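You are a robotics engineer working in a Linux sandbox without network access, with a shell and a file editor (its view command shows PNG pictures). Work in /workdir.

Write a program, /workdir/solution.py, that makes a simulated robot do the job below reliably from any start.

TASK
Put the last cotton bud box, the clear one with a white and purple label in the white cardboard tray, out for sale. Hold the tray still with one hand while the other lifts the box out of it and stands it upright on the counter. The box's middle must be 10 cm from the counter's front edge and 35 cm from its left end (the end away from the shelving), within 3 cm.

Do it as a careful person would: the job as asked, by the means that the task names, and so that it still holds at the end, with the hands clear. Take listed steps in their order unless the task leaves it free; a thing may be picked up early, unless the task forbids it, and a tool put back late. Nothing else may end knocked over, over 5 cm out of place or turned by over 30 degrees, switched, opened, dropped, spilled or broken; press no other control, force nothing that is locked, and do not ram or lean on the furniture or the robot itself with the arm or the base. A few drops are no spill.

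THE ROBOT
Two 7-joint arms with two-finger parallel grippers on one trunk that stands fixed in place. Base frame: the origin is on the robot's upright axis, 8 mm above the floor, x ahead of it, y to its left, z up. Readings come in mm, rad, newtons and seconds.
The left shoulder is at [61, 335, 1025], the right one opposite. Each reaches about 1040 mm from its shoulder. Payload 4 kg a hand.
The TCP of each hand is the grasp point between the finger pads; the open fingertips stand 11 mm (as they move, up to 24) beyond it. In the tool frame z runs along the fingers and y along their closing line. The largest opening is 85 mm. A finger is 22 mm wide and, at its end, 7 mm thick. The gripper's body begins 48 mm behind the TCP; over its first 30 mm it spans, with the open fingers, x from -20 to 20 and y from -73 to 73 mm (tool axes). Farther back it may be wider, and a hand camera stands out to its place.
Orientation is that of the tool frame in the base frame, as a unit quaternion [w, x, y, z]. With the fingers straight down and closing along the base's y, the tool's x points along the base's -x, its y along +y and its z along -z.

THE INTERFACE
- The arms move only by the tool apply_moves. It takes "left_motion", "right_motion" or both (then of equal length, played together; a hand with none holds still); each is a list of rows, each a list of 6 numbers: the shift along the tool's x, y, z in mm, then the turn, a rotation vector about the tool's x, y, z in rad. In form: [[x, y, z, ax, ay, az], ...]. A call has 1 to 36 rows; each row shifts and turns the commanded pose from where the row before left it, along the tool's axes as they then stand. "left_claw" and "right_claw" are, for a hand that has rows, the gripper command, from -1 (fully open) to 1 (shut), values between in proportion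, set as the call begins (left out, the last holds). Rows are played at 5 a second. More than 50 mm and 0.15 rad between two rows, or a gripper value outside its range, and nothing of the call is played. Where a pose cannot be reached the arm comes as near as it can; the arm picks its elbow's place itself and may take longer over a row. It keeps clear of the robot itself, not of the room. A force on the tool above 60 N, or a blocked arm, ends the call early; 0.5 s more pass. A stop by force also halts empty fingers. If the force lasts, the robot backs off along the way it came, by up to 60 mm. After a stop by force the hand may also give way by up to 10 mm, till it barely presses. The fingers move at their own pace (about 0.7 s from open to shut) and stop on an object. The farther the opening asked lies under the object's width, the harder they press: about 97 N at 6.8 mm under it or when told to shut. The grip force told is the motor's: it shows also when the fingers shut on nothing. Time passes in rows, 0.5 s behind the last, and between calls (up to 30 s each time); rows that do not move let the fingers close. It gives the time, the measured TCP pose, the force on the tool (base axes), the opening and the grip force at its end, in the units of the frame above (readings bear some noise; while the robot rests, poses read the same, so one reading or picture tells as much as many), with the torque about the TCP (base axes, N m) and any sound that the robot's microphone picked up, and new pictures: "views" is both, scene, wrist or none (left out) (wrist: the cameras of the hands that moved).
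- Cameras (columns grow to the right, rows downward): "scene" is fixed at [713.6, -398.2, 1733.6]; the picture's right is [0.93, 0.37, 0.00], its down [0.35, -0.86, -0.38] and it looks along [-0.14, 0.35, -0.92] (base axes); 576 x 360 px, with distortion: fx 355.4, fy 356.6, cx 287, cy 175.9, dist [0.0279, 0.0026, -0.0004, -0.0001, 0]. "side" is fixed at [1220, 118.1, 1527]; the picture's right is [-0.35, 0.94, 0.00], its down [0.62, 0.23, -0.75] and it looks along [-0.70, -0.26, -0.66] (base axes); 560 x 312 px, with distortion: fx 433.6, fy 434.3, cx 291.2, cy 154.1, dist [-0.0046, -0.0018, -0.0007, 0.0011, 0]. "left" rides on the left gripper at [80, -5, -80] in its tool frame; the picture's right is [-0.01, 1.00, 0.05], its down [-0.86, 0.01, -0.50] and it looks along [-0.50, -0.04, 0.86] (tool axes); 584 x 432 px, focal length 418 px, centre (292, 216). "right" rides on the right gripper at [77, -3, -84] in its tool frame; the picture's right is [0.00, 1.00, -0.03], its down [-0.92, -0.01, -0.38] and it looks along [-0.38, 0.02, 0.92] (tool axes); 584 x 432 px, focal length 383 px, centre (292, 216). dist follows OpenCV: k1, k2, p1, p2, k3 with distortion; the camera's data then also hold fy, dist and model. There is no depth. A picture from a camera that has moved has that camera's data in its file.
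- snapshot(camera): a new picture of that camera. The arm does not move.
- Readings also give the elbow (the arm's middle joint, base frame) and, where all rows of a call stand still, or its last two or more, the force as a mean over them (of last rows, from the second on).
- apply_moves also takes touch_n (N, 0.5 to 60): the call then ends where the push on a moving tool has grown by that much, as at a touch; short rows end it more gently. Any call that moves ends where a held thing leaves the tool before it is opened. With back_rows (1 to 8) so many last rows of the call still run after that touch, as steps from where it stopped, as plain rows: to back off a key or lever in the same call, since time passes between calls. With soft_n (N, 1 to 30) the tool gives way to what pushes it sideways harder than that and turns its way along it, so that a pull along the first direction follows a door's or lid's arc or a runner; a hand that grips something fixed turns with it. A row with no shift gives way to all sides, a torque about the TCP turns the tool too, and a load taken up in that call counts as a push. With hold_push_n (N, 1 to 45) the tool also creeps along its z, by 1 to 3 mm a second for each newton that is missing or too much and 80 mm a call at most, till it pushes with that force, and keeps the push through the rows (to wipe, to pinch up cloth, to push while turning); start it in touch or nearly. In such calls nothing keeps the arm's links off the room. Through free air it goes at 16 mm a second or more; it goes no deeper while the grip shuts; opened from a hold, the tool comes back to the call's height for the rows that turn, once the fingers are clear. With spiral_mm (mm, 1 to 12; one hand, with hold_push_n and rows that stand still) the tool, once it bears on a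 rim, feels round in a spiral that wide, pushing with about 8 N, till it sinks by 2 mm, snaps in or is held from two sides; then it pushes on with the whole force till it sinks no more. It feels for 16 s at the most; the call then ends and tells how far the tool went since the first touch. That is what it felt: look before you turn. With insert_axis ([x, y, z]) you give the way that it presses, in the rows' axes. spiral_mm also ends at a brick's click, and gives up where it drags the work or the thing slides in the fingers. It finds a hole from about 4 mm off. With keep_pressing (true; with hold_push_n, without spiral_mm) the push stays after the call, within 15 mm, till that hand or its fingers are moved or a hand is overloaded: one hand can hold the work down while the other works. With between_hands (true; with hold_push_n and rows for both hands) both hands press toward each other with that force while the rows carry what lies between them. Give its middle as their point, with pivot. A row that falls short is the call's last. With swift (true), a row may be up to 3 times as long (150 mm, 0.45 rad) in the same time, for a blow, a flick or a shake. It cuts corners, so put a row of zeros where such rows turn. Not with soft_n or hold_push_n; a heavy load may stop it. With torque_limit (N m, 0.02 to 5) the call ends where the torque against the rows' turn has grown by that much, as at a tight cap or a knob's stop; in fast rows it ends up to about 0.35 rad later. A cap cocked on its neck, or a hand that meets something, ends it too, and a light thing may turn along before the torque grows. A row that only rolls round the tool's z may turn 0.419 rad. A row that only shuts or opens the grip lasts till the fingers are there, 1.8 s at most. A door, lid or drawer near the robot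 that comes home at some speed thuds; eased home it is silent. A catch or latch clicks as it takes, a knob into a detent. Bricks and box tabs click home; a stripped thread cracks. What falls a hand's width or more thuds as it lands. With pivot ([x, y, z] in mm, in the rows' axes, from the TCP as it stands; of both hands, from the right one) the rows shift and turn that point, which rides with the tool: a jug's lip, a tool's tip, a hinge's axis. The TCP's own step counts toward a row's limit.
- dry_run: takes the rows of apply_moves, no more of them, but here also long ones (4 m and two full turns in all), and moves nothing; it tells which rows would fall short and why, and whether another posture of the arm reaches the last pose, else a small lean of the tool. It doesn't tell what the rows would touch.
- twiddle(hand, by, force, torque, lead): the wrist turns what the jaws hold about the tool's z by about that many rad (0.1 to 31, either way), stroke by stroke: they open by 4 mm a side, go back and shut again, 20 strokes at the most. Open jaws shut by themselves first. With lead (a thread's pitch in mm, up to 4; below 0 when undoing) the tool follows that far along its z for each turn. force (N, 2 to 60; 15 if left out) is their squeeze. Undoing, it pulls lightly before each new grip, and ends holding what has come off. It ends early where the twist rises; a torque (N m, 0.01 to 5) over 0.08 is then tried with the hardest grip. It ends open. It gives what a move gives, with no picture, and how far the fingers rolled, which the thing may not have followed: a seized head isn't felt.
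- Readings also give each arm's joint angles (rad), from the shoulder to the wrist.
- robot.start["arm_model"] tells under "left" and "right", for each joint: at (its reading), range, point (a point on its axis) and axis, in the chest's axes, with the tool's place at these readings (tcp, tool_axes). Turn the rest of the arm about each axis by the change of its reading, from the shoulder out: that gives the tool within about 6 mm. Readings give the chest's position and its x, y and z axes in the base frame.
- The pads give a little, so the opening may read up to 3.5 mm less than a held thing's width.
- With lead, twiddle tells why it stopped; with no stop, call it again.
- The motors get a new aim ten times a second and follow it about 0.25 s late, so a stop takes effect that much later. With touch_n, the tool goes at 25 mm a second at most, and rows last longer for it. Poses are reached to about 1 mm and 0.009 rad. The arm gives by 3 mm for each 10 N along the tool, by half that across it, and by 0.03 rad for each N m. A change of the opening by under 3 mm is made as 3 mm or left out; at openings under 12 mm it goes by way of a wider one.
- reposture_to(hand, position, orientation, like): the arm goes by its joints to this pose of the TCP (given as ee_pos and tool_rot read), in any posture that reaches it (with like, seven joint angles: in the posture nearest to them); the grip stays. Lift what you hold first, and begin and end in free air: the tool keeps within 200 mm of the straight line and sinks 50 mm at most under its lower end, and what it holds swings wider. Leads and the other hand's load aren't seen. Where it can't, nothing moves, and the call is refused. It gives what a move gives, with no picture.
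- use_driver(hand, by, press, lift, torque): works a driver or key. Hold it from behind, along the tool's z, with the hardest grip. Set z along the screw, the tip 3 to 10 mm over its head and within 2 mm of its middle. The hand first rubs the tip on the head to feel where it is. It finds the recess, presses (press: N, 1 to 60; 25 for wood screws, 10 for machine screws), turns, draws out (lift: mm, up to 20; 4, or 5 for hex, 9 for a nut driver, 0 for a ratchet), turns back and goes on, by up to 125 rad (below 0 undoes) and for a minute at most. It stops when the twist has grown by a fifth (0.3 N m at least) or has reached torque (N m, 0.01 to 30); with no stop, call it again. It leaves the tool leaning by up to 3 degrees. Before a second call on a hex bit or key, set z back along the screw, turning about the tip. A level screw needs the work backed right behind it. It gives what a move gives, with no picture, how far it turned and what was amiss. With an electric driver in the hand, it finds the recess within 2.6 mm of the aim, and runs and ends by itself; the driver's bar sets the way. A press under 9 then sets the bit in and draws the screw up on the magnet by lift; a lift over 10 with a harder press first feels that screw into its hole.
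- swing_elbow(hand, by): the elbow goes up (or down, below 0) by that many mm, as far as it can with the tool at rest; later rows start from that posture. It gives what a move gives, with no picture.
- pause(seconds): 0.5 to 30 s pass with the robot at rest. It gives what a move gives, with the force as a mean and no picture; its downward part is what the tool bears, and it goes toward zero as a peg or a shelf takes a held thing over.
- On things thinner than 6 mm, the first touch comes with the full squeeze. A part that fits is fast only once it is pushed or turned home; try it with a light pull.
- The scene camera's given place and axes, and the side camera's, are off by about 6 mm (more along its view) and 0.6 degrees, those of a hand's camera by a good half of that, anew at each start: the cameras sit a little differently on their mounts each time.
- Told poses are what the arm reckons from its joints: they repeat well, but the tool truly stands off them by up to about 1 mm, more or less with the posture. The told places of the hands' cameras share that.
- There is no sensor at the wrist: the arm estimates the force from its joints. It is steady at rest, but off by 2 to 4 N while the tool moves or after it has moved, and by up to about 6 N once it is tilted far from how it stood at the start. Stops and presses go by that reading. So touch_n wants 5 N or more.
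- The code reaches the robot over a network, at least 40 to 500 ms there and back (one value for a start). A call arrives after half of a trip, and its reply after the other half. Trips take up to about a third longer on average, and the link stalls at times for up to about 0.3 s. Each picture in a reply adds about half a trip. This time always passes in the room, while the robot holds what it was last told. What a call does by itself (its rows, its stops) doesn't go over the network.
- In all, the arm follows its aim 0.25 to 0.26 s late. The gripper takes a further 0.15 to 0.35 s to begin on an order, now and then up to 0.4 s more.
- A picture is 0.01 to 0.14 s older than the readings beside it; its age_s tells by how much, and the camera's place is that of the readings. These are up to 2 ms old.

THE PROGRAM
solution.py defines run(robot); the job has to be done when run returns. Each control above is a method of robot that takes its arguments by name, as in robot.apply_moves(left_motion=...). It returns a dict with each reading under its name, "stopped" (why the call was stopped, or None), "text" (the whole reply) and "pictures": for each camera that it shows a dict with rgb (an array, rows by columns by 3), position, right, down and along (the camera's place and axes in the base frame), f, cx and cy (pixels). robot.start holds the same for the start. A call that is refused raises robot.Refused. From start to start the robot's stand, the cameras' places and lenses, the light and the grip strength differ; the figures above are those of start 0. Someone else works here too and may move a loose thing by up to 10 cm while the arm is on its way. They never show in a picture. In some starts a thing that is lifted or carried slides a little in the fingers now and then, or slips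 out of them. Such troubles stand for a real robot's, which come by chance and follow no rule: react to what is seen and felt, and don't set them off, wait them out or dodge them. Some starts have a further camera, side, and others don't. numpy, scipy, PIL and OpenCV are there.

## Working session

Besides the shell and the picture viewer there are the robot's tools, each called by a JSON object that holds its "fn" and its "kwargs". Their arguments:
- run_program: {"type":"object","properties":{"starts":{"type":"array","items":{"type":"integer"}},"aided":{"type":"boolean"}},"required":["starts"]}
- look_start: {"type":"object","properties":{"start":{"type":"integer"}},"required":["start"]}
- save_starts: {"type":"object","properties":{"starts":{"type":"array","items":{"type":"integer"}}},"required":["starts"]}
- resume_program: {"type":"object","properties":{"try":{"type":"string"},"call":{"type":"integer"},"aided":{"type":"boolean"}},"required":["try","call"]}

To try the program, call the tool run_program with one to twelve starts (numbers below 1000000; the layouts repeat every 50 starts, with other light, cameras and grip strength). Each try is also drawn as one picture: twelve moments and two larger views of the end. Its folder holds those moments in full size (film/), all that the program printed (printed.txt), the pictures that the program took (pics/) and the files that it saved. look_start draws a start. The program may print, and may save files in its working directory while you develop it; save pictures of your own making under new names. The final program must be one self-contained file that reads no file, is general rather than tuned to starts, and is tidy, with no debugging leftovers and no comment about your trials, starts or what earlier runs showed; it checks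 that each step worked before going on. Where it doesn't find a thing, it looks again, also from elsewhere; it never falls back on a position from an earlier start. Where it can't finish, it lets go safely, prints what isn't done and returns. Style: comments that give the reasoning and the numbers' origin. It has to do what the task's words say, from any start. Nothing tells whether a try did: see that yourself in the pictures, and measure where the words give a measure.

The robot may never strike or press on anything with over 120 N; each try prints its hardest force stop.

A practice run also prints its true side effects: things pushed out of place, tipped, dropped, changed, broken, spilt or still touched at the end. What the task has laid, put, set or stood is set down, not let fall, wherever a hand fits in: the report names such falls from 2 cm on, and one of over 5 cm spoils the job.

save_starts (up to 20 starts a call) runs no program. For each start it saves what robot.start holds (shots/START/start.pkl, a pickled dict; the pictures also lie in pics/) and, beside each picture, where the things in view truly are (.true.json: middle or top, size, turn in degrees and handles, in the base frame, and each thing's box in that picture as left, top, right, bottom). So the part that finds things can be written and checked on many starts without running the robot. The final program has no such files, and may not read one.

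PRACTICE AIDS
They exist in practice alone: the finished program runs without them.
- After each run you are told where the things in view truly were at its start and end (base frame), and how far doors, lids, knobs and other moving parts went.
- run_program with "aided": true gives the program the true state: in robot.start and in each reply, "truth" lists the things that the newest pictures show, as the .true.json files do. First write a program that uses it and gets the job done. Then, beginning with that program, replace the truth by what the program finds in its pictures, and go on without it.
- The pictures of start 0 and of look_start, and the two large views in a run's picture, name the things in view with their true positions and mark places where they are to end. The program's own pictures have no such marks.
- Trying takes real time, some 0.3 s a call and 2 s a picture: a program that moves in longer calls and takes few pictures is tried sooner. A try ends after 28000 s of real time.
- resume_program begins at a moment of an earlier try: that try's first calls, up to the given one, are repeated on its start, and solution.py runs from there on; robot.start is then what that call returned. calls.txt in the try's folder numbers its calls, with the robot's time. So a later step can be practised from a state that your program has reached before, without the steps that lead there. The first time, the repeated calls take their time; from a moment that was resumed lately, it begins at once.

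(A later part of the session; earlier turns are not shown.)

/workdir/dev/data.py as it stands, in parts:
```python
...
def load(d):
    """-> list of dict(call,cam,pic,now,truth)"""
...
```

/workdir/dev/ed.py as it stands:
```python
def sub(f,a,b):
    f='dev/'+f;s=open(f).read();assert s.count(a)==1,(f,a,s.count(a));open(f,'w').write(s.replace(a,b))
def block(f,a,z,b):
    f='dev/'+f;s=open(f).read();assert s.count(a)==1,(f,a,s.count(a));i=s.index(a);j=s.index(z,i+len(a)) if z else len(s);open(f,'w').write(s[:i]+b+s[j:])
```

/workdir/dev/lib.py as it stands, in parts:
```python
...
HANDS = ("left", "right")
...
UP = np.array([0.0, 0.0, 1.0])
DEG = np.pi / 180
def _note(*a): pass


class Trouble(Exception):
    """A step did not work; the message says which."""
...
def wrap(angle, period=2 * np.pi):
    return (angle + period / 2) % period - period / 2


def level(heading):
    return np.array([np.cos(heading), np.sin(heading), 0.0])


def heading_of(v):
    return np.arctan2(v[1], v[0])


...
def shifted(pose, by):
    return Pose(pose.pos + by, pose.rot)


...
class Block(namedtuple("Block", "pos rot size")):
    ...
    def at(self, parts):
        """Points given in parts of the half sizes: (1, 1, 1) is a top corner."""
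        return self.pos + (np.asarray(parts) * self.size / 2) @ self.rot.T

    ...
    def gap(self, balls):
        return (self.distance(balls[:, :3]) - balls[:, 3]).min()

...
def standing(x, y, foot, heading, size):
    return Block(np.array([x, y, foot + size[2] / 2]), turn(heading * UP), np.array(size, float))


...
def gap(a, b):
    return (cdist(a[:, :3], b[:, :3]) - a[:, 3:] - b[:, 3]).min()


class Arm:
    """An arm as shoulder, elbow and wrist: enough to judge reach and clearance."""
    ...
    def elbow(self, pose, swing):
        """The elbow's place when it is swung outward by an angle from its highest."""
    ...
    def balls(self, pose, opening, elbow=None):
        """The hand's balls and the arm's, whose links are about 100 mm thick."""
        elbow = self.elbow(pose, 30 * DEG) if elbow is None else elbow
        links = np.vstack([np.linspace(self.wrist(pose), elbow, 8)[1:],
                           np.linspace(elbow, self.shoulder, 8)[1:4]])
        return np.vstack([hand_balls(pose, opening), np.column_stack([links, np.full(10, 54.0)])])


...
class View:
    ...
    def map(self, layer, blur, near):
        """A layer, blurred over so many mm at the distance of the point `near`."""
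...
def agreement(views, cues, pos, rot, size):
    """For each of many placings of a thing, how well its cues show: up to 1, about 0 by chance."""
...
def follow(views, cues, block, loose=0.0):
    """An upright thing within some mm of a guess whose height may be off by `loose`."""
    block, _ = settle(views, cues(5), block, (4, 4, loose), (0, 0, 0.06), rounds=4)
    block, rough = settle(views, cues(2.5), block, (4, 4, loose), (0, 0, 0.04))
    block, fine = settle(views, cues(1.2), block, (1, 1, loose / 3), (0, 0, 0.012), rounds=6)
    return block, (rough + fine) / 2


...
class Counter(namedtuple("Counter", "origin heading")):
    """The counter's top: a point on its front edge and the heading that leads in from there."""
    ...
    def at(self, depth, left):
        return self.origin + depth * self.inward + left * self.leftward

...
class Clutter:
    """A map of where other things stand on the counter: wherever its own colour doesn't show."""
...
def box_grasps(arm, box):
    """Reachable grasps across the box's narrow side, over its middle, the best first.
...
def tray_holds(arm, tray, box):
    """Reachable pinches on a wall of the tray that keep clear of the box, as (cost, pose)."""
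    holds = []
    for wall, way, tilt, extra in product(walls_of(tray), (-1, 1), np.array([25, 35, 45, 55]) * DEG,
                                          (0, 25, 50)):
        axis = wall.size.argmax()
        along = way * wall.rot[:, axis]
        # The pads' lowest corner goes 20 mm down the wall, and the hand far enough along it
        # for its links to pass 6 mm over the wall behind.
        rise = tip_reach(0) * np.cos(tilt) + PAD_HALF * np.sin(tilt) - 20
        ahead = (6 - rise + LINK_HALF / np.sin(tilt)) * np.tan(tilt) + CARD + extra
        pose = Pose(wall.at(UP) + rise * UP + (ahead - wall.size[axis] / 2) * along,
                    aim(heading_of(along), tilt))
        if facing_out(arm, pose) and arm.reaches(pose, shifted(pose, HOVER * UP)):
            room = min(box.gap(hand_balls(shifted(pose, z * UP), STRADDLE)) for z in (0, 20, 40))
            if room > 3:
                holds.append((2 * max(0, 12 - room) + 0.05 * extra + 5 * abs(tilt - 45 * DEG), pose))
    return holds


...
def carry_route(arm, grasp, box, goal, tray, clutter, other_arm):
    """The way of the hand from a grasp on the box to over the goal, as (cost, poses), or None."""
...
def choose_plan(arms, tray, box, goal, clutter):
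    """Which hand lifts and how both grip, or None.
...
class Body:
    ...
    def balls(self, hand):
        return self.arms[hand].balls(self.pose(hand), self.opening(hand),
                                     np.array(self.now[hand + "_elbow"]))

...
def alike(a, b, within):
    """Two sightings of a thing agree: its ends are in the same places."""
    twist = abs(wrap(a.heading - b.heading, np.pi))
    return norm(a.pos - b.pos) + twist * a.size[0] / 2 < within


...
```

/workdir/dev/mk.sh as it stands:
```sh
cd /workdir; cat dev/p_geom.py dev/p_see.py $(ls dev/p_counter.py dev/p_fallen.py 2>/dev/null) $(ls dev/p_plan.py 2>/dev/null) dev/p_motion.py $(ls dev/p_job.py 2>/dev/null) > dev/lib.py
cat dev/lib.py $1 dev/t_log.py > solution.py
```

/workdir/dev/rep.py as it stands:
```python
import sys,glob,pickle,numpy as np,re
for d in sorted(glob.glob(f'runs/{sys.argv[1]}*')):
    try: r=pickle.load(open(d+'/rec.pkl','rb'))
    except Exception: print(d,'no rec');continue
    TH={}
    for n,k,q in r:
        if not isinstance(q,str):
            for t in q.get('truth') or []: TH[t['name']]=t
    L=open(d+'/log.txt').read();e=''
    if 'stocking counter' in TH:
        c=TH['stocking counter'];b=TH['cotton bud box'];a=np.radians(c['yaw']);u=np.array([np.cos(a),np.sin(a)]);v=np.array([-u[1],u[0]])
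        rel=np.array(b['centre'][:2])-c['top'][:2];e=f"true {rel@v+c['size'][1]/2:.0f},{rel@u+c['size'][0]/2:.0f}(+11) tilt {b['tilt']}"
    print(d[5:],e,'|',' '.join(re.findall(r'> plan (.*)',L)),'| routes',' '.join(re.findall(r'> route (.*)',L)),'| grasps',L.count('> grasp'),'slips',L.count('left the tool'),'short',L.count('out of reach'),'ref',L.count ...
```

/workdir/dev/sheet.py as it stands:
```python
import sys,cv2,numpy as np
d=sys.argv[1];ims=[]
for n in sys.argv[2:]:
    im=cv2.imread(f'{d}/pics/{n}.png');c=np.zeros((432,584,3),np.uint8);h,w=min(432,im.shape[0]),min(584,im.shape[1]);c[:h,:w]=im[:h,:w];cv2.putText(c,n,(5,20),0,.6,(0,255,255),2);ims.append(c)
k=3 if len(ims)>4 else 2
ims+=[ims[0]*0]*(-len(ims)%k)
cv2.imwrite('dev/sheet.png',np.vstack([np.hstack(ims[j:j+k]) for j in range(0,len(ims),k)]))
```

{"fn": "run_program", "kwargs": {"starts": [0,1,2,3,4,5,6,21,31], "aided": true}}

```text
start 0: the program ran to its end; ended at 89 s after 43 calls; force stops 0; side effects: none; picture: runs/009_start0/film.png
truly, at the start (base frame, mm): display tray middle [784.0, -210.0, 809.0], turned -20.0 degrees; cotton bud box middle [784.0, -210.0, 834.0], turned -110.0 degrees; stocking counter top [1029.0, -233.0, 792.0], turned -91.0 degrees
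truly, at the end (base frame, mm): display tray middle [784.0, -210.0, 809.0], turned -20.0 degrees; cotton bud box middle [768.0, 110.0, 830.0], turned -110.0 degrees; stocking counter top [1029.0, -233.0, 792.0], turned -91.0 degrees
truly, parts that move: counter scale tare button slides from 0 (shut) to 2 (open) mm: -0 at the start, -0 to -0 on the way, -0 at the end; labeller trigger turns from 0 (shut) to 15 (open) degrees: -0 at the start, -0 to -0 on the way, -0 at the end; labels drawer slides from 0 (shut) to 380 (open) mm: 0 at the start, 0 to 0 on the way, 0 at the end; labeller units dial turns from 0 (shut) to 270 (open) degrees: 0 at the start, 0 to 0 on the way, 0 at the end; labeller tens dial turns from 0 (shut) to 270 (open) degrees: 60 at the start, 60 to 60 on the way, 60 at the end; labeller hundreds dial turns from 0 (shut) to 270 (open) degrees: 30 at the start, 30 to 30 on the way, 30 at the end; print button slides from 0 (shut) to 3 (open) mm: -0 at the start, -0 to -0 on the way, -0 at the end; testers drawer slides from 0 (shut) to 380 (open) mm: 0 at the start, 0 to 0 on the way, 0 at the end
The box stands 101 mm from the front edge and 350 mm from the left end.

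start 1: the program ran to its end; ended at 93 s after 47 calls; force stops 0; side effects: none; picture: runs/009_start1/film.png
truly, at the start (base frame, mm): display tray middle [696.0, -166.0, 809.0], turned -11.0 degrees; cotton bud box middle [696.0, -166.0, 833.0], turned -101.0 degrees; stocking counter top [927.0, -201.0, 792.0], turned -92.0 degrees
truly, at the end (base frame, mm): display tray middle [695.0, -166.0, 809.0], turned -11.0 degrees; cotton bud box middle [677.0, 135.0, 829.0], turned -86.0 degrees; stocking counter top [927.0, -201.0, 792.0], turned -92.0 degrees; face cream carton middle [866.0, 414.0, 846.0], turned -82.0 degrees; counter scale tare button middle [860.0, 207.0, 810.0], slid to -0.0 (shut 0.0, open 2.0)
truly, parts that move: counter scale tare button slides from 0 (shut) to 2 (open) mm: -0 at the start, -0 to -0 on the way, -0 at the end; labeller trigger turns from 0 (shut) to 15 (open) degrees: -0 at the start, -0 to -0 on the way, -0 at the end; labels drawer slides from 0 (shut) to 373 (open) mm: 0 at the start, 0 to 0 on the way, 0 at the end; labeller units dial turns from 0 (shut) to 270 (open) degrees: 0 at the start, 0 to 0 on the way, 0 at the end; labeller tens dial turns from 0 (shut) to 270 (open) degrees: 60 at the start, 60 to 60 on the way, 60 at the end; labeller hundreds dial turns from 0 (shut) to 270 (open) degrees: 30 at the start, 30 to 30 on the way, 30 at the end; print button slides from 0 (shut) to 3 (open) mm: -0 at the start, -0 to -0 on the way, -0 at the end; scanner power switch slides from 0 (shut) to 14 (open) mm: 13.7 at the start, 13.7 to 13.7 on the way, 13.7 at the end
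The box stands 98 mm from the front edge and 350 mm from the left end.

start 2: the program ran to its end; ended at 88 s after 43 calls; force stops 0; side effects: none; picture: runs/009_start2/film.png
truly, at the start (base frame, mm): display tray middle [733.0, -238.0, 837.0], turned -14.0 degrees; cotton bud box middle [733.0, -238.0, 862.0], turned -104.0 degrees; stocking counter top [972.0, -293.0, 819.0], turned -95.0 degrees
truly, at the end (base frame, mm): display tray middle [733.0, -238.0, 837.0], turned -15.0 degrees; cotton bud box middle [723.0, 84.0, 858.0], turned -135.0 degrees; stocking counter top [972.0, -293.0, 819.0], turned -95.0 degrees; face cream carton middle [947.0, 349.0, 876.0], turned -85.0 degrees
truly, parts that move: labeller trigger turns from 0 (shut) to 15 (open) degrees: -0 at the start, -0 to -0 on the way, -0 at the end; labeller units dial turns from 0 (shut) to 270 (open) degrees: 0 at the start, 0 to 0 on the way, 0 at the end; labels drawer slides from 0 (shut) to 388 (open) mm: 50.4 at the start, 50.4 to 50.4 on the way, 50.4 at the end; labeller tens dial turns from 0 (shut) to 270 (open) degrees: 60 at the start, 60 to 60 on the way, 60 at the end; labeller hundreds dial turns from 0 (shut) to 270 (open) degrees: 30 at the start, 30 to 30 on the way, 30 at the end; counter scale tare button slides from 0 (shut) to 2 (open) mm: -0 at the start, -0 to -0 on the way, -0 at the end; print button slides from 0 (shut) to 3 (open) mm: -0 at the start, -0 to -0 on the way, -0 at the end
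The box stands 96 mm from the front edge and 349 mm from the left end.

start 3: the program ran to its end; ended at 92 s after 42 calls; force stops 0; side effects: none; picture: runs/009_start3/film.png
truly, at the start (base frame, mm): display tray middle [688.0, -163.0, 823.0], turned -21.0 degrees; cotton bud box middle [688.0, -163.0, 848.0], turned -111.0 degrees; stocking counter top [928.0, -222.0, 806.0], turned -95.0 degrees
truly, at the end (base frame, mm): display tray middle [688.0, -165.0, 823.0], turned -21.0 degrees; cotton bud box middle [686.0, 151.0, 844.0], turned -121.0 degrees; stocking counter top [928.0, -222.0, 806.0], turned -95.0 degrees; sponge middle [787.0, -571.0, 822.0]; labeller hundreds dial middle [874.0, 118.0, 854.0], turned to 30.0 degrees (shut 0.0, open 270.0)
truly, parts that move: labeller hundreds dial turns from 0 (shut) to 270 (open) degrees: 30 at the start, 30 to 30 on the way, 30 at the end; labeller trigger turns from 0 (shut) to 15 (open) degrees: -0 at the start, -0 to -0 on the way, -0 at the end; labels drawer slides from 0 (shut) to 387 (open) mm: 52.3 at the start, 52.3 to 52.3 on the way, 52.3 at the end; labeller units dial turns from 0 (shut) to 270 (open) degrees: 0 at the start, 0 to 0 on the way, 0 at the end; labeller tens dial turns from 0 (shut) to 270 (open) degrees: 60 at the start, 60 to 60 on the way, 60 at the end; counter scale tare button slides from 0 (shut) to 2 (open) mm: -0 at the start, -0 to -0 on the way, -0 at the end
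The box stands 101 mm from the front edge and 349 mm from the left end.

start 4: the program ran to its end; ended at 93 s after 46 calls; force stops 0; side effects: none; picture: runs/009_start4/film.png
truly, at the start (base frame, mm): display tray middle [743.0, -274.0, 801.0], turned 8.0 degrees; cotton bud box middle [743.0, -274.0, 825.0], turned -82.0 degrees; stocking counter top [987.0, -339.0, 783.0], turned -97.0 degrees
truly, at the end (base frame, mm): display tray middle [743.0, -274.0, 801.0], turned 8.0 degrees; cotton bud box middle [761.0, 31.0, 821.0], turned -50.0 degrees; stocking counter top [987.0, -339.0, 783.0], turned -97.0 degrees
truly, parts that move: counter scale tare button slides from 0 (shut) to 2 (open) mm: -0 at the start, -0 to -0 on the way, -0 at the end; labeller hundreds dial turns from 0 (shut) to 270 (open) degrees: 30 at the start, 30 to 30 on the way, 30 at the end; labeller tens dial turns from 0 (shut) to 270 (open) degrees: 60 at the start, 60 to 60 on the way, 60 at the end; labeller trigger turns from 0 (shut) to 15 (open) degrees: -0 at the start, -0 to -0 on the way, -0 at the end; labels drawer slides from 0 (shut) to 381 (open) mm: 0 at the start, 0 to 0 on the way, 0 at the end; labeller units dial turns from 0 (shut) to 270 (open) degrees: 0 at the start, 0 to 0 on the way, 0 at the end; print button slides from 0 (shut) to 3 (open) mm: -0 at the start, -0 to -0 on the way, -0 at the end; short left case flap turns from 0 (shut) to 190 (open) degrees: 108 at the start, 108 to 108 on the way, 108 at the end
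The box stands 101 mm from the front edge and 349 mm from the left end.

start 5: the program ran to its end; ended at 99 s after 42 calls; force stops 0; side effects: none; picture: runs/009_start5/film.png
truly, at the start (base frame, mm): display tray middle [778.0, -218.0, 800.0], turned -21.0 degrees; cotton bud box middle [778.0, -218.0, 824.0], turned -111.0 degrees; stocking counter top [1006.0, -260.0, 783.0], turned -96.0 degrees
truly, at the end (base frame, mm): display tray middle [777.0, -219.0, 800.0], turned -21.0 degrees; cotton bud box middle [784.0, 91.0, 820.0], turned -111.0 degrees; stocking counter top [1006.0, -260.0, 783.0], turned -96.0 degrees
truly, parts that move: counter scale tare button slides from 0 (shut) to 2 (open) mm: -0 at the start, -0 to -0 on the way, -0 at the end; labeller trigger turns from 0 (shut) to 15 (open) degrees: -0 at the start, -0 to -0 on the way, -0 at the end; labels drawer slides from 0 (shut) to 374 (open) mm: 48.6 at the start, 48.6 to 48.6 on the way, 48.6 at the end; labeller units dial turns from 0 (shut) to 270 (open) degrees: 0 at the start, 0 to 0 on the way, 0 at the end; labeller tens dial turns from 0 (shut) to 270 (open) degrees: 60 at the start, 60 to 60 on the way, 60 at the end; labeller hundreds dial turns from 0 (shut) to 270 (open) degrees: 30 at the start, 30 to 30 on the way, 30 at the end
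The box stands 100 mm from the front edge and 350 mm from the left end.

start 6: the program ran to its end; ended at 101 s after 50 calls; force stops 0; side effects: none; picture: runs/009_start6/film.png
truly, at the start (base frame, mm): display tray middle [775.0, -174.0, 807.0], turned 0.0 degrees; cotton bud box middle [775.0, -174.0, 832.0], turned -90.0 degrees; stocking counter top [1028.0, -205.0, 790.0], turned -91.0 degrees
truly, at the end (base frame, mm): display tray middle [775.0, -174.0, 807.0], turned 0.0 degrees; cotton bud box middle [765.0, 140.0, 828.0], turned -123.0 degrees; stocking counter top [1028.0, -205.0, 790.0], turned -91.0 degrees
truly, parts that move: counter scale tare button slides from 0 (shut) to 2 (open) mm: -0 at the start, -0 to -0 on the way, -0 at the end; labels drawer slides from 0 (shut) to 383 (open) mm: 0 at the start, 0 to 0 on the way, 0 at the end; labeller trigger turns from 0 (shut) to 15 (open) degrees: -0 at the start, -0 to -0 on the way, -0 at the end; labeller tens dial turns from 0 (shut) to 270 (open) degrees: 60 at the start, 60 to 60 on the way, 60 at the end; labeller hundreds dial turns from 0 (shut) to 270 (open) degrees: 30 at the start, 30 to 30 on the way, 30 at the end; labeller units dial turns from 0 (shut) to 270 (open) degrees: 0 at the start, 0 to 0 on the way, 0 at the end; print button slides from 0 (shut) to 3 (open) mm: -0 at the start, -0 to -0 on the way, -0 at the end; testers drawer slides from 0 (shut) to 383 (open) mm: 0 at the start, 0 to 0 on the way, 0 at the end
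The box stands 101 mm from the front edge and 349 mm from the left end.

start 21: the program ran to its end; ended at 48 s after 28 calls; force stops 0; side effects: none; picture: runs/009_start21/film.png
truly, at the start (base frame, mm): display tray middle [765.0, -220.0, 817.0], turned 13.0 degrees; cotton bud box middle [765.0, -220.0, 842.0], turned -77.0 degrees
truly, at the end (base frame, mm): display tray middle [765.0, -220.0, 817.0], turned 13.0 degrees; cotton bud box middle [765.0, -220.0, 842.0], turned -77.0 degrees; stocking counter top [1020.0, -247.0, 800.0], turned -93.0 degrees; labeller hundreds dial middle [949.0, 69.0, 847.0], turned to 30.0 degrees (shut 0.0, open 270.0); labeller tens dial middle [974.0, 37.0, 847.0], turned to 60.0 degrees (shut 0.0, open 270.0); labeller units dial middle [998.0, 5.0, 847.0], turned to 0.0 degrees (shut 0.0, open 270.0); labels drawer middle [847.0, -116.0, 658.0], slid to 0.0 (shut 0.0, open 382.0); price labeller middle [1017.0, -4.0, 820.0], turned -53.0 degrees; labeller trigger middle [1018.0, -72.0, 820.0], turned to -0.0 degrees (shut 0.0, open 15.0); price label roll middle [1039.0, 47.0, 817.0], turned -53.0 degrees; counter scale tare button middle [971.0, 172.0, 818.0], slid to -0.0 (shut 0.0, open 2.0); sponge middle [924.0, -635.0, 816.0]
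truly, parts that move: labels drawer slides from 0 (shut) to 382 (open) mm: 0 at the start, 0 to 0 on the way, 0 at the end; labeller trigger turns from 0 (shut) to 15 (open) degrees: -0 at the start, -0 to -0 on the way, -0 at the end; labeller units dial turns from 0 (shut) to 270 (open) degrees: 0 at the start, 0 to 0 on the way, 0 at the end; labeller tens dial turns from 0 (shut) to 270 (open) degrees: 60 at the start, 60 to 60 on the way, 60 at the end; labeller hundreds dial turns from 0 (shut) to 270 (open) degrees: 30 at the start, 30 to 30 on the way, 30 at the end; counter scale tare button slides from 0 (shut) to 2 (open) mm: -0 at the start, -0 to -0 on the way, -0 at the end
Not done: the box does not stand in its place, because the pictures of the tray do not agree.

start 31: the program ran to its end; ended at 99 s after 48 calls; force stops 0; side effects: none; picture: runs/009_start31/film.png
truly, at the start (base frame, mm): display tray middle [789.0, -156.0, 810.0], turned 6.0 degrees; cotton bud box middle [789.0, -156.0, 835.0], turned -84.0 degrees; stocking counter top [1028.0, -195.0, 793.0], turned -90.0 degrees
truly, at the end (base frame, mm): display tray middle [790.0, -157.0, 810.0], turned 6.0 degrees; cotton bud box middle [757.0, 144.0, 831.0], turned -61.0 degrees; stocking counter top [1028.0, -195.0, 793.0], turned -90.0 degrees
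truly, parts that move: counter scale tare button slides from 0 (shut) to 2 (open) mm: -0 at the start, -0 to -0 on the way, -0 at the end; labeller trigger turns from 0 (shut) to 15 (open) degrees: -0 at the start, -0 to -0 on the way, -0 at the end; labels drawer slides from 0 (shut) to 381 (open) mm: 0 at the start, 0 to 0 on the way, 0 at the end; labeller units dial turns from 0 (shut) to 270 (open) degrees: 0 at the start, 0 to 0 on the way, 0 at the end; labeller tens dial turns from 0 (shut) to 270 (open) degrees: 60 at the start, 60 to 60 on the way, 60 at the end; labeller hundreds dial turns from 0 (shut) to 270 (open) degrees: 30 at the start, 30 to 30 on the way, 30 at the end; print button slides from 0 (shut) to 3 (open) mm: -0 at the start, -0 to -0 on the way, -0 at the end; testers drawer slides from 0 (shut) to 381 (open) mm: 59.3 at the start, 59.3 to 59.3 on the way, 59.3 at the end
The box stands 99 mm from the front edge and 349 mm from the left end.
```

```bash
cd /workdir; python dev/rep.py 009
```

```text
009_start0 true 98,338(+11) tilt 0 | right 217.9 0.0 | routes None 0.0 | grasps 1 slips 0 short 0 ref 0 | 101  350 
009_start1 true 97,337(+11) tilt 0 | left 39.3 7.0 | routes 1.1 0.5 | grasps 2 slips 0 short 0 ref 0 | 98  350 
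009_start2 true 92,336(+11) tilt 0 | right 37.7 0.0 | routes 8.9 6.9 | grasps 1 slips 0 short 0 ref 0 | 96  349 
009_start21 true 111,665(+11) tilt 0 |  | routes  | grasps 0 slips 0 short 0 ref 0 | Not done: the box does not stand in its place, because the pictures of the tray do not agree.
009_start3 true 98,338(+11) tilt 0 | right 69.9 0.0 | routes 37.2 | grasps 1 slips 0 short 0 ref 0 | 101  349 
009_start31 true 95,338(+11) tilt 0 | left 59.2 12.0 | routes 1.2 0.5 | grasps 2 slips 0 short 0 ref 0 | 99  349 
009_start4 true 97,339(+11) tilt 0 | left 59.7 12.0 | routes 3.4 | grasps 1 slips 0 short 1 ref 0 | 101  349 
009_start5 true 102,340(+11) tilt 0 | right 224.3 0.0 | routes None 0.0 | grasps 1 slips 0 short 0 ref 0 | 100  350 
009_start6 true 99,341(+11) tilt 0 | right 72.0 -3.0 | routes 21.4 | grasps 1 slips 0 short 0 ref 0 | 101  349 
```

```bash
cd /workdir; grep ">" runs/009_start21/log.txt | cut -c1-200; grep -h "> tray\|> box\|first tray" runs/009_start{0,1,2,3,4,5,6,31}/log.txt | cut -c1-100;  ls runs/009_start21/pics | grep png | tr '\n' ' '; python dev/sheet.py runs/009_start21 $(ls runs/009_start21/pics | grep png | tail -3 | sed s/.png//)
```

```text
   > end 459.0 461.0 459.0 81.3
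   > spot [ 764.5 -210.7  819.4] [53.9 27.8 15.3 41.5 17.7 12.3]
   > first tray [ 765.7 -220.7  819.3] 66.6
   > offset [ 1.2 -0.5 -2.5] 32.5
   > offset [1.5 0.1 2.1] 37.3
   > tray [ 767.1 -219.8  819. ] [188.3 131.2  34.7] 14.5
   > spot [ 764.5 -211.   818.3] [53.1 30.6  5.7 41.7  8.5 12.6]
   > first tray [ 767.9 -220.6  817.7] 65.6
   > offset [ 0.1 -0.9 -2.6] 32.7
   > offset [1.3 0.2 2.7] 38.2
   > tray [ 767.2 -219.8  817.8] [188.7 131.9  34.8] 9.3
   > spot [ 764.5 -211.   818.1] [53.7 30.6  5.8 41.7 17.1 12.8]
   > first tray [ 768.2 -220.9  817.3] 65.8
   > offset [ 0.4 -0.7 -2.8] 32.8
   > offset [1.4 0.6 1.5] 37.8
   > tray [ 767.4 -220.3  817.6] [189.3 132.3  35. ] 7.7
   > first tray [ 784.  -210.9  814.3] 66.9
   > tray [ 785.3 -210.6  805. ] [191.3 130.9  34.8] 50.2
   > box [ 784.9 -210.1  830.8] [108.5  44.3  78.4] 50.2 43.7
   > first tray [ 697.1 -161.9  804.8] 70.4
   > tray [ 694.1 -165.3  811.3] [185.1 123.5  35. ] 36.5
   > box [ 694.8 -164.8  836.7] [103.3  41.9  77.9] 43.7 33.4
   > first tray [ 728.8 -232.6  846.7] 70.0
   > tray [ 732.8 -236.5  835.2] [194.4 131.3  34.7] 56.6
   > box [ 732.9 -237.   860.9] [109.8  44.2  78.2] 49.4 43.3
   > first tray [ 684.  -160.9  832.6] 68.8
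   > tray [ 685.4 -163.1  823.8] [192.9 129.5  35. ] 30.4
   > box [ 686.1 -162.9  848.9] [109.5  44.3  77.2] 45.3 40.1
   > first tray [ 741.1 -272.4  804.8] 67.9
   > tray [ 741.7 -273.9  800.7] [189.5 128.3  34.8] 47.3
   > box [ 741.9 -273.8  825.3] [107.5  43.7  76.1] 54.0 51.4
   > first tray [ 778.7 -217.5  793.4] 71.4
   > tray [ 776.8 -219.   802.3] [186.3 124.7  34.6] 36.6
   > box [ 777.2 -218.4  826.7] [105.1  43.1  75.4] 56.0 53.3
   > first tray [ 774.9 -173.9  808.2] 65.4
   > tray [ 775.  -172.8  808.1] [188.3 129.6  35. ] 18.9
   > first tray [ 776.4 -173.   807. ] 65.8
   > tray [ 774.8 -173.2  810.6] [186.6 128.4  35. ] 31.3
   > box [ 774.1 -173.1  835.9] [106.2  42.   77.5] 47.3 38.2
   > first tray [ 789.9 -153.5  807.1] 69.2
   > tray [ 788.8 -156.1  807.6] [188.9 128.3  35. ] 37.2
   > box [ 788.5 -156.1  832.5] [108.3  43.9  76.9] 45.0 36.8
000_left.png 000_right.png 000_scene.png 000_side.png 006_left.png 007_scene.png 008_side.png 010_right.png 014_left.png 015_right.png 016_scene.png 017_side.png 019_right.png 023_left.png 024_right.png 025_scene.png 026_side.png 028_right.png 032_left.png 033_right.png 
```

View /workdir/dev/sheet.png

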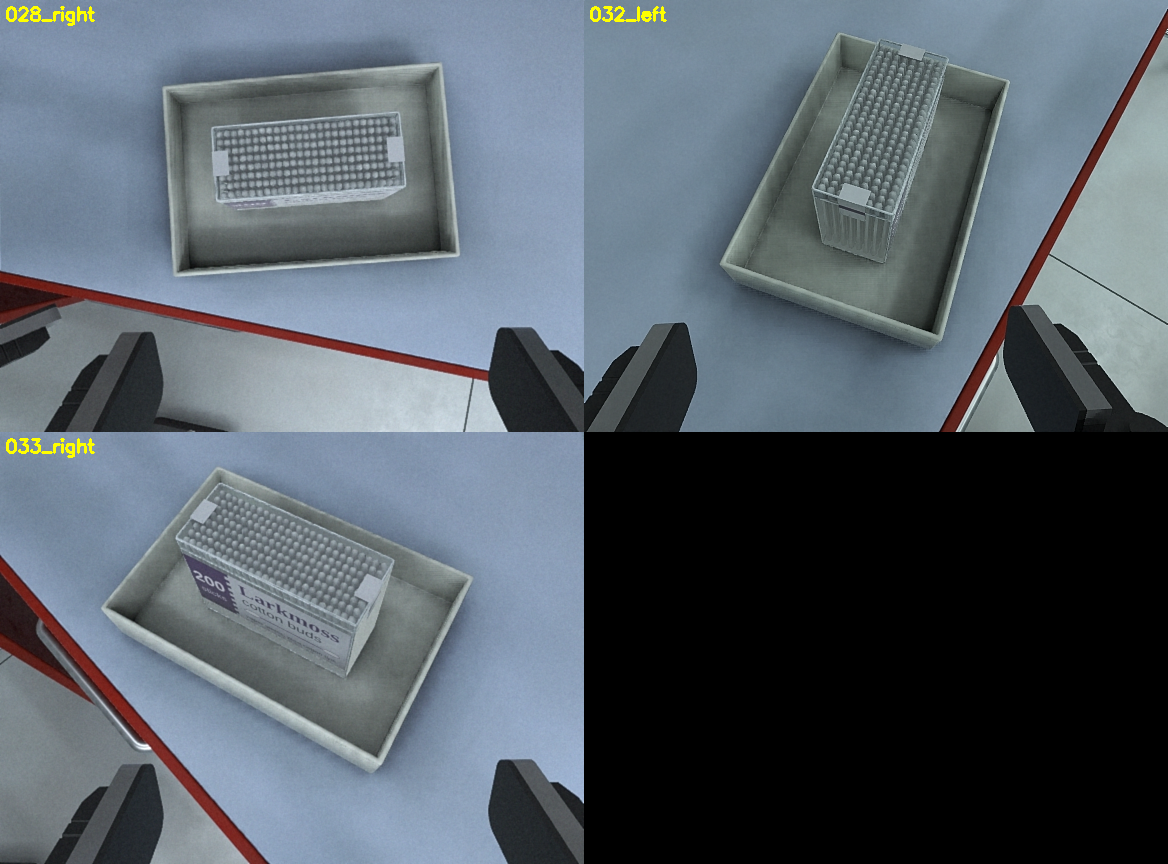

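```bash
cd /workdir; python - <<'E'
import sys;sys.path.insert(0,'dev')
from ed import *
block('p_job.py','''            fit = min(agreement(''','''        else:
            raise Trouble("the pictures''','''            fits = [follow([view], tray_cues, self.tray) for view in views]
            _note("tray", self.tray.pos, self.tray.size, *[np.append(f.pos - self.tray.pos, 100 * s) for f, s in fits])
            if all(score > 0.25 and alike(fit, self.tray, 12) for fit, score in fits):
                break
''')
E
sh dev/mk.sh; nproc
cat > dev/ev7.py <<'E'
import sys,glob,time,json,pickle,os;sys.path.insert(0,'dev')
os.environ['OMP_NUM_THREADS']='1'
import lib;from lib import *
from multiprocessing import Pool
np.set_printoptions(precision=0,suppress=True,linewidth=200)
def scene(i):
    th={}
    for f in glob.glob(f'shots/{i}/pics/*.true.json'):
        for t in json.load(open(f))['things']: th[t['name']]=t
    if i==21: th['stocking counter']=dict(top=[1020,-247,800],size=[1357,733],yaw=-93)
    d=pickle.load(open(f'shots/{i}/start.pkl','rb'));c=th['stocking counter']
    a=c['yaw']*DEG;u=level(a);v=level(a+np.pi/2)
    C=Counter(np.array(c['top'])-u*(c['size'][0]/2+11)-v*(c['size'][1]/2+2),a+np.pi/2)
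    t=th['display tray'];b=th['cotton bud box']
    tray=standing(*t['centre'][:2],C.height,(t['yaw']+90)*DEG,[t['size'][1],t['size'][0],t['size'][2]])
    box=standing(*b['centre'][:2],C.height+4,b['yaw']*DEG,b['size'])
    cl=Clutter(C);cl.distances=np.maximum(0,235-np.arange(0,420,5.))[:,None]+0*cl.distances
    return {h:Arm(h,d) for h in HANDS},tray,box,C.at(100,-350),cl
def one(i):
    S=scene(i);t0=time.time();p=choose_plan(*S)
    ang=lambda q:(round(heading_of(q.rot[:,2])/DEG),round(np.arccos(-q.rot[2,2])/DEG))
    return f"{i} {S[1].pos} {wrap(S[2].heading-np.pi/2,np.pi)/DEG:.0f} "+(f"{p.lifter} {p.cost:.0f} skew {p.grasp.skew/DEG:.0f} g{ang(p.grasp.pose)} h{ang(p.hold)} {time.time()-t0:.0f}s" if p else 'None')
if __name__=='__main__':
    with Pool(4) as P:
        for l in P.map(one,[int(a) for a in sys.argv[1:]] or range(36),1): print(l)
E
python dev/ev7.py
```

```text
2
0 [ 784. -210.  810.] -20 right 219 skew 0 g(70, 45) h(-20, 35) 2s
1 [ 696. -166.  809.] -11 left 40 skew 7 g(-94, 45) h(79, 45) 4s
2 [ 733. -238.  837.] -14 left 93 skew 25 g(-79, 52) h(76, 35) 3s
3 [ 688. -163.  824.] -21 right 214 skew 0 g(69, 45) h(-111, 45) 6s
4 [ 743. -274.  800.] 8 left 60 skew 12 g(-70, 52) h(98, 45) 1s
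5 [ 778. -218.  800.] -21 right 221 skew 0 g(69, 45) h(-21, 35) 1s
6 [ 775. -174.  808.] 0 right 174 skew -3 g(87, 45) h(0, 55) 4s
7 [ 717. -134.  792.] 3 left 18 skew 0 g(-87, 45) h(93, 45) 1s
8 [733. -71. 820.] -7 left 29 skew 3 g(-94, 52) h(83, 35) 3s
9 [ 693. -141.  822.] -19 right 185 skew 0 g(71, 45) h(-19, 55) 6s
10 [ 766. -142.  839.] 1 right 47 skew -7 g(84, 37) h(18, 55) 6s
11 [752. -86. 804.] -4 right 218 skew 0 g(86, 45) h(-94, 45) 3s
12 [797. -91. 810.] 19 left 22 skew 0 g(-71, 45) h(19, 35) 1s
13 [712. -64. 800.] -7 left 16 skew 0 g(-97, 45) h(83, 45) 1s
14 [ 744. -241.  814.] -20 right 218 skew 0 g(70, 45) h(-20, 35) 2s
15 [ 751. -150.  816.] -24 right 218 skew 0 g(66, 45) h(-24, 35) 2s
16 [ 781. -135.  822.] -10 right 219 skew 0 g(80, 45) h(-10, 35) 2s
17 [ 797. -124.  801.] 20 left 25 skew 0 g(-70, 45) h(20, 35) 1s
18 [739. -45. 822.] 15 left 17 skew 0 g(-75, 45) h(105, 45) 1s
19 [ 755. -105.  792.] -9 left 59 skew 12 g(-87, 52) h(81, 45) 3s
20 [ 752. -197.  840.] -16 right 216 skew 0 g(74, 45) h(-16, 45) 2s
21 [ 765. -220.  818.] 13 left 50 skew 7 g(-70, 52) h(13, 35) 1s
22 [ 738. -120.  814.] 12 left 16 skew 0 g(-78, 45) h(102, 45) 1s
23 [729. -36. 822.] 11 left 16 skew 0 g(-79, 45) h(101, 45) 1s
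24 [ 731. -180.  830.] -6 right 95 skew 0 g(84, 37) h(-6, 55) 5s
25 [ 736. -115.  809.] 14 left 18 skew 0 g(-76, 45) h(104, 45) 1s
26 [ 774. -135.  794.] -10 left 100 skew 25 g(-75, 45) h(80, 45) 2s
27 [755. -83. 816.] -4 right 214 skew 0 g(86, 45) h(-94, 45) 4s
28 [ 703. -209.  802.] -19 left 77 skew 18 g(-91, 52) h(71, 35) 2s
29 [ 704. -151.  814.] -11 left 43 skew 7 g(-94, 52) h(79, 35) 4s
30 [755. -36. 808.] 12 left 20 skew 0 g(-78, 45) h(102, 45) 1s
31 [ 789. -156.  810.] 6 left 59 skew 12 g(-72, 52) h(96, 45) 1s
32 [ 739. -126.  794.] 12 left 18 skew 0 g(-78, 45) h(102, 45) 1s
33 [ 688. -170.  820.] -12 left 39 skew 7 g(-95, 45) h(78, 45) 3s
34 [720. -75. 802.] 13 left 20 skew 0 g(-77, 45) h(103, 45) 1s
35 [ 677. -182.  843.] -20 right 120 skew 0 g(70, 45) h(-20, 55) 3s
```

```bash
cd /workdir; cat > dev/ev8.py <<'E'
import sys;sys.path.insert(0,'dev')
from ev7 import *
import inspect
src=inspect.getsource(lib.tray_holds).replace('[25, 35, 45, 55]','[55,62]').replace('(0, 25, 50)','(0,)').replace('- 20\n','- 16\n');exec(src,lib.__dict__)
ang=lambda q:(round(heading_of(q.rot[:,2])/DEG),round(np.arccos(-q.rot[2,2])/DEG))
def two(i):
    arms,tray,box,goal,cl=scene(i);arm,other=arms['right'],arms['left'];out=f'{i}:'
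    G=[g for g in box_grasps(arm,box) if abs(g.skew)<4*DEG];seen=set();G=[g for g in G if not (ang(g.pose)[1] in seen or seen.add(ang(g.pose)[1]))]
    for c,h in lib.tray_holds(other,tray,box):
        holding=other.balls(h,3,other.elbow(h,80*DEG));out+=f'\n  h{ang(h)}'
        for g in G:
            room=min(gap(arm.balls(shifted(g.pose,z*UP),85),holding) for z in (-15,0,50))
            out+=f' | g{ang(g.pose)} r{room:.0f}'
            if room<0: continue
            for H in (15,46,70,95):
                lib.OVER_TOP=H;lib.OVER_RIM=max(11,H-35)
                r=carry_route(arm,g.pose,box,goal,tray,cl,holding)
                out+=f' {r[0]:.0f}' if r else ' -'
    return out
with Pool(2) as P:
    for l in P.map(two,[0,3,5,6,9,11,14,15,16,20,27,35],1): print(l)
E
python dev/ev8.py
```

```text
0:
  h(-20, 55) | g(70, 22) r-11 | g(70, 30) r-12 | g(70, 37) r-14 | g(70, 45) r-20 | g(67, 15) r-8 | g(70, 52) r-23
  h(-20, 55) | g(70, 22) r-17 | g(70, 30) r-2 | g(70, 37) r12 - 251 216 135 | g(70, 45) r24 - 277 205 117 | g(67, 15) r-19 | g(70, 52) r24 - - - -
3:
  h(-21, 55) | g(69, 22) r-10 | g(69, 15) r-5 | g(69, 30) r-11 | g(69, 37) r-13 | g(69, 45) r-19 | g(69, 52) r-23
  h(-21, 55) | g(69, 22) r-15 | g(69, 15) r-21 | g(69, 30) r-0 | g(69, 37) r14 151 139 117 35 | g(69, 45) r26 147 111 132 43 | g(69, 52) r26 - - - -
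  h(-111, 55) | g(69, 22) r2 - - - - | g(69, 15) r-12 | g(69, 30) r20 - - - - | g(69, 37) r28 - - - - | g(69, 45) r31 - - - - | g(69, 52) r34 - - - -
5:
  h(-21, 55) | g(69, 22) r-13 | g(69, 15) r-8 | g(69, 30) r-14 | g(69, 37) r-14 | g(69, 45) r-19 | g(69, 52) r-22
  h(-21, 55) | g(69, 22) r-18 | g(69, 15) r-23 | g(69, 30) r-4 | g(69, 37) r11 - 228 207 148 | g(69, 45) r22 - 236 187 104 | g(69, 52) r22 - - - -
6:
  h(0, 55) | g(87, 45) r21 77 56 32 12 | g(87, 52) r21 - - - -
  h(-90, 55) | g(87, 45) r27 - - - - | g(87, 52) r30 - - - -
9:
  h(-19, 55) | g(71, 22) r-12 | g(71, 15) r-7 | g(71, 30) r-13 | g(71, 37) r-14 | g(71, 45) r-19 | g(71, 52) r-23
  h(-19, 55) | g(71, 22) r-17 | g(71, 15) r-23 | g(71, 30) r-2 | g(71, 37) r13 160 120 47 20 | g(71, 45) r24 102 91 62 25 | g(71, 52) r24 - - - -
  h(-109, 55) | g(71, 22) r1 - - - - | g(71, 15) r-13 | g(71, 30) r19 - - - - | g(71, 37) r27 - - - - | g(71, 45) r30 - - - - | g(71, 52) r33 - - - -
11:
  h(-4, 55) | g(86, 22) r-13 | g(86, 30) r-14 | g(86, 37) r-15 | g(86, 45) r-20 | g(86, 52) r-23
  h(-4, 55) | g(86, 22) r-19 | g(86, 30) r-5 | g(86, 37) r10 - 141 65 23 | g(86, 45) r22 191 124 63 26 | g(86, 52) r22 - - - -
  h(-94, 55) | g(86, 22) r-2 | g(86, 30) r16 - - - - | g(86, 37) r24 - - - - | g(86, 45) r27 - - - - | g(86, 52) r30 - - - -
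14:
  h(-20, 55) | g(70, 22) r-11 | g(70, 15) r-6 | g(70, 30) r-12 | g(70, 37) r-14 | g(70, 45) r-19 | g(70, 52) r-23
  h(-20, 55) | g(70, 22) r-16 | g(70, 15) r-22 | g(70, 30) r-2 | g(70, 37) r13 228 178 153 73 | g(70, 45) r24 - - - - | g(70, 52) r24 - - - -
15:
  h(-24, 55) | g(66, 22) r-11 | g(66, 15) r-6 | g(66, 30) r-12 | g(66, 37) r-14 | g(66, 45) r-19 | g(66, 52) r-23
  h(-24, 55) | g(66, 22) r-16 | g(66, 15) r-22 | g(66, 30) r-2 | g(66, 37) r13 - 248 196 171 | g(66, 45) r24 - - - - | g(66, 52) r24 - - - -
16:
  h(-10, 55) | g(80, 30) r-13 | g(80, 37) r-14 | g(80, 45) r-19 | g(80, 52) r-23
  h(-10, 55) | g(80, 30) r-3 | g(80, 37) r12 - - 149 - | g(80, 45) r24 - 229 164 42 | g(80, 52) r24 - - - -
20:
  h(-16, 55) | g(74, 22) r-9 | g(74, 15) r-4 | g(74, 30) r-11 | g(74, 37) r-12 | g(74, 45) r-18 | g(74, 52) r-22
  h(-16, 55) | g(74, 22) r-14 | g(74, 15) r-21 | g(74, 30) r1 - 171 76 59 | g(74, 37) r15 215 148 113 28 | g(74, 45) r26 253 169 110 32 | g(74, 52) r26 - - - -
27:
  h(-4, 55) | g(86, 30) r-12 | g(86, 37) r-14 | g(83, 22) r-13 | g(86, 45) r-19 | g(86, 52) r-23
  h(-4, 55) | g(86, 30) r-2 | g(86, 37) r13 - 246 189 76 | g(83, 22) r-15 | g(86, 45) r25 - 237 185 50 | g(86, 52) r25 - - - -
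  h(-94, 55) | g(86, 30) r19 - - - - | g(86, 37) r27 - - - - | g(83, 22) r-1 | g(86, 45) r30 - - - - | g(86, 52) r33 - - - -
35:
  h(-20, 55) | g(70, 22) r-10 | g(70, 15) r-5 | g(70, 30) r-12 | g(70, 37) r-13 | g(70, 45) r-19 | g(70, 52) r-23
  h(-20, 55) | g(70, 22) r-15 | g(70, 15) r-21 | g(70, 30) r-0 | g(70, 37) r15 86 80 51 18 | g(70, 45) r26 76 67 59 23 | g(70, 52) r26 - - - -
  h(-110, 55) | g(70, 22) r2 - - - - | g(70, 15) r-12 | g(70, 30) r20 - - - - | g(70, 37) r28 - - - - | g(70, 45) r31 - - - - | g(70, 52) r34 - - - -
```

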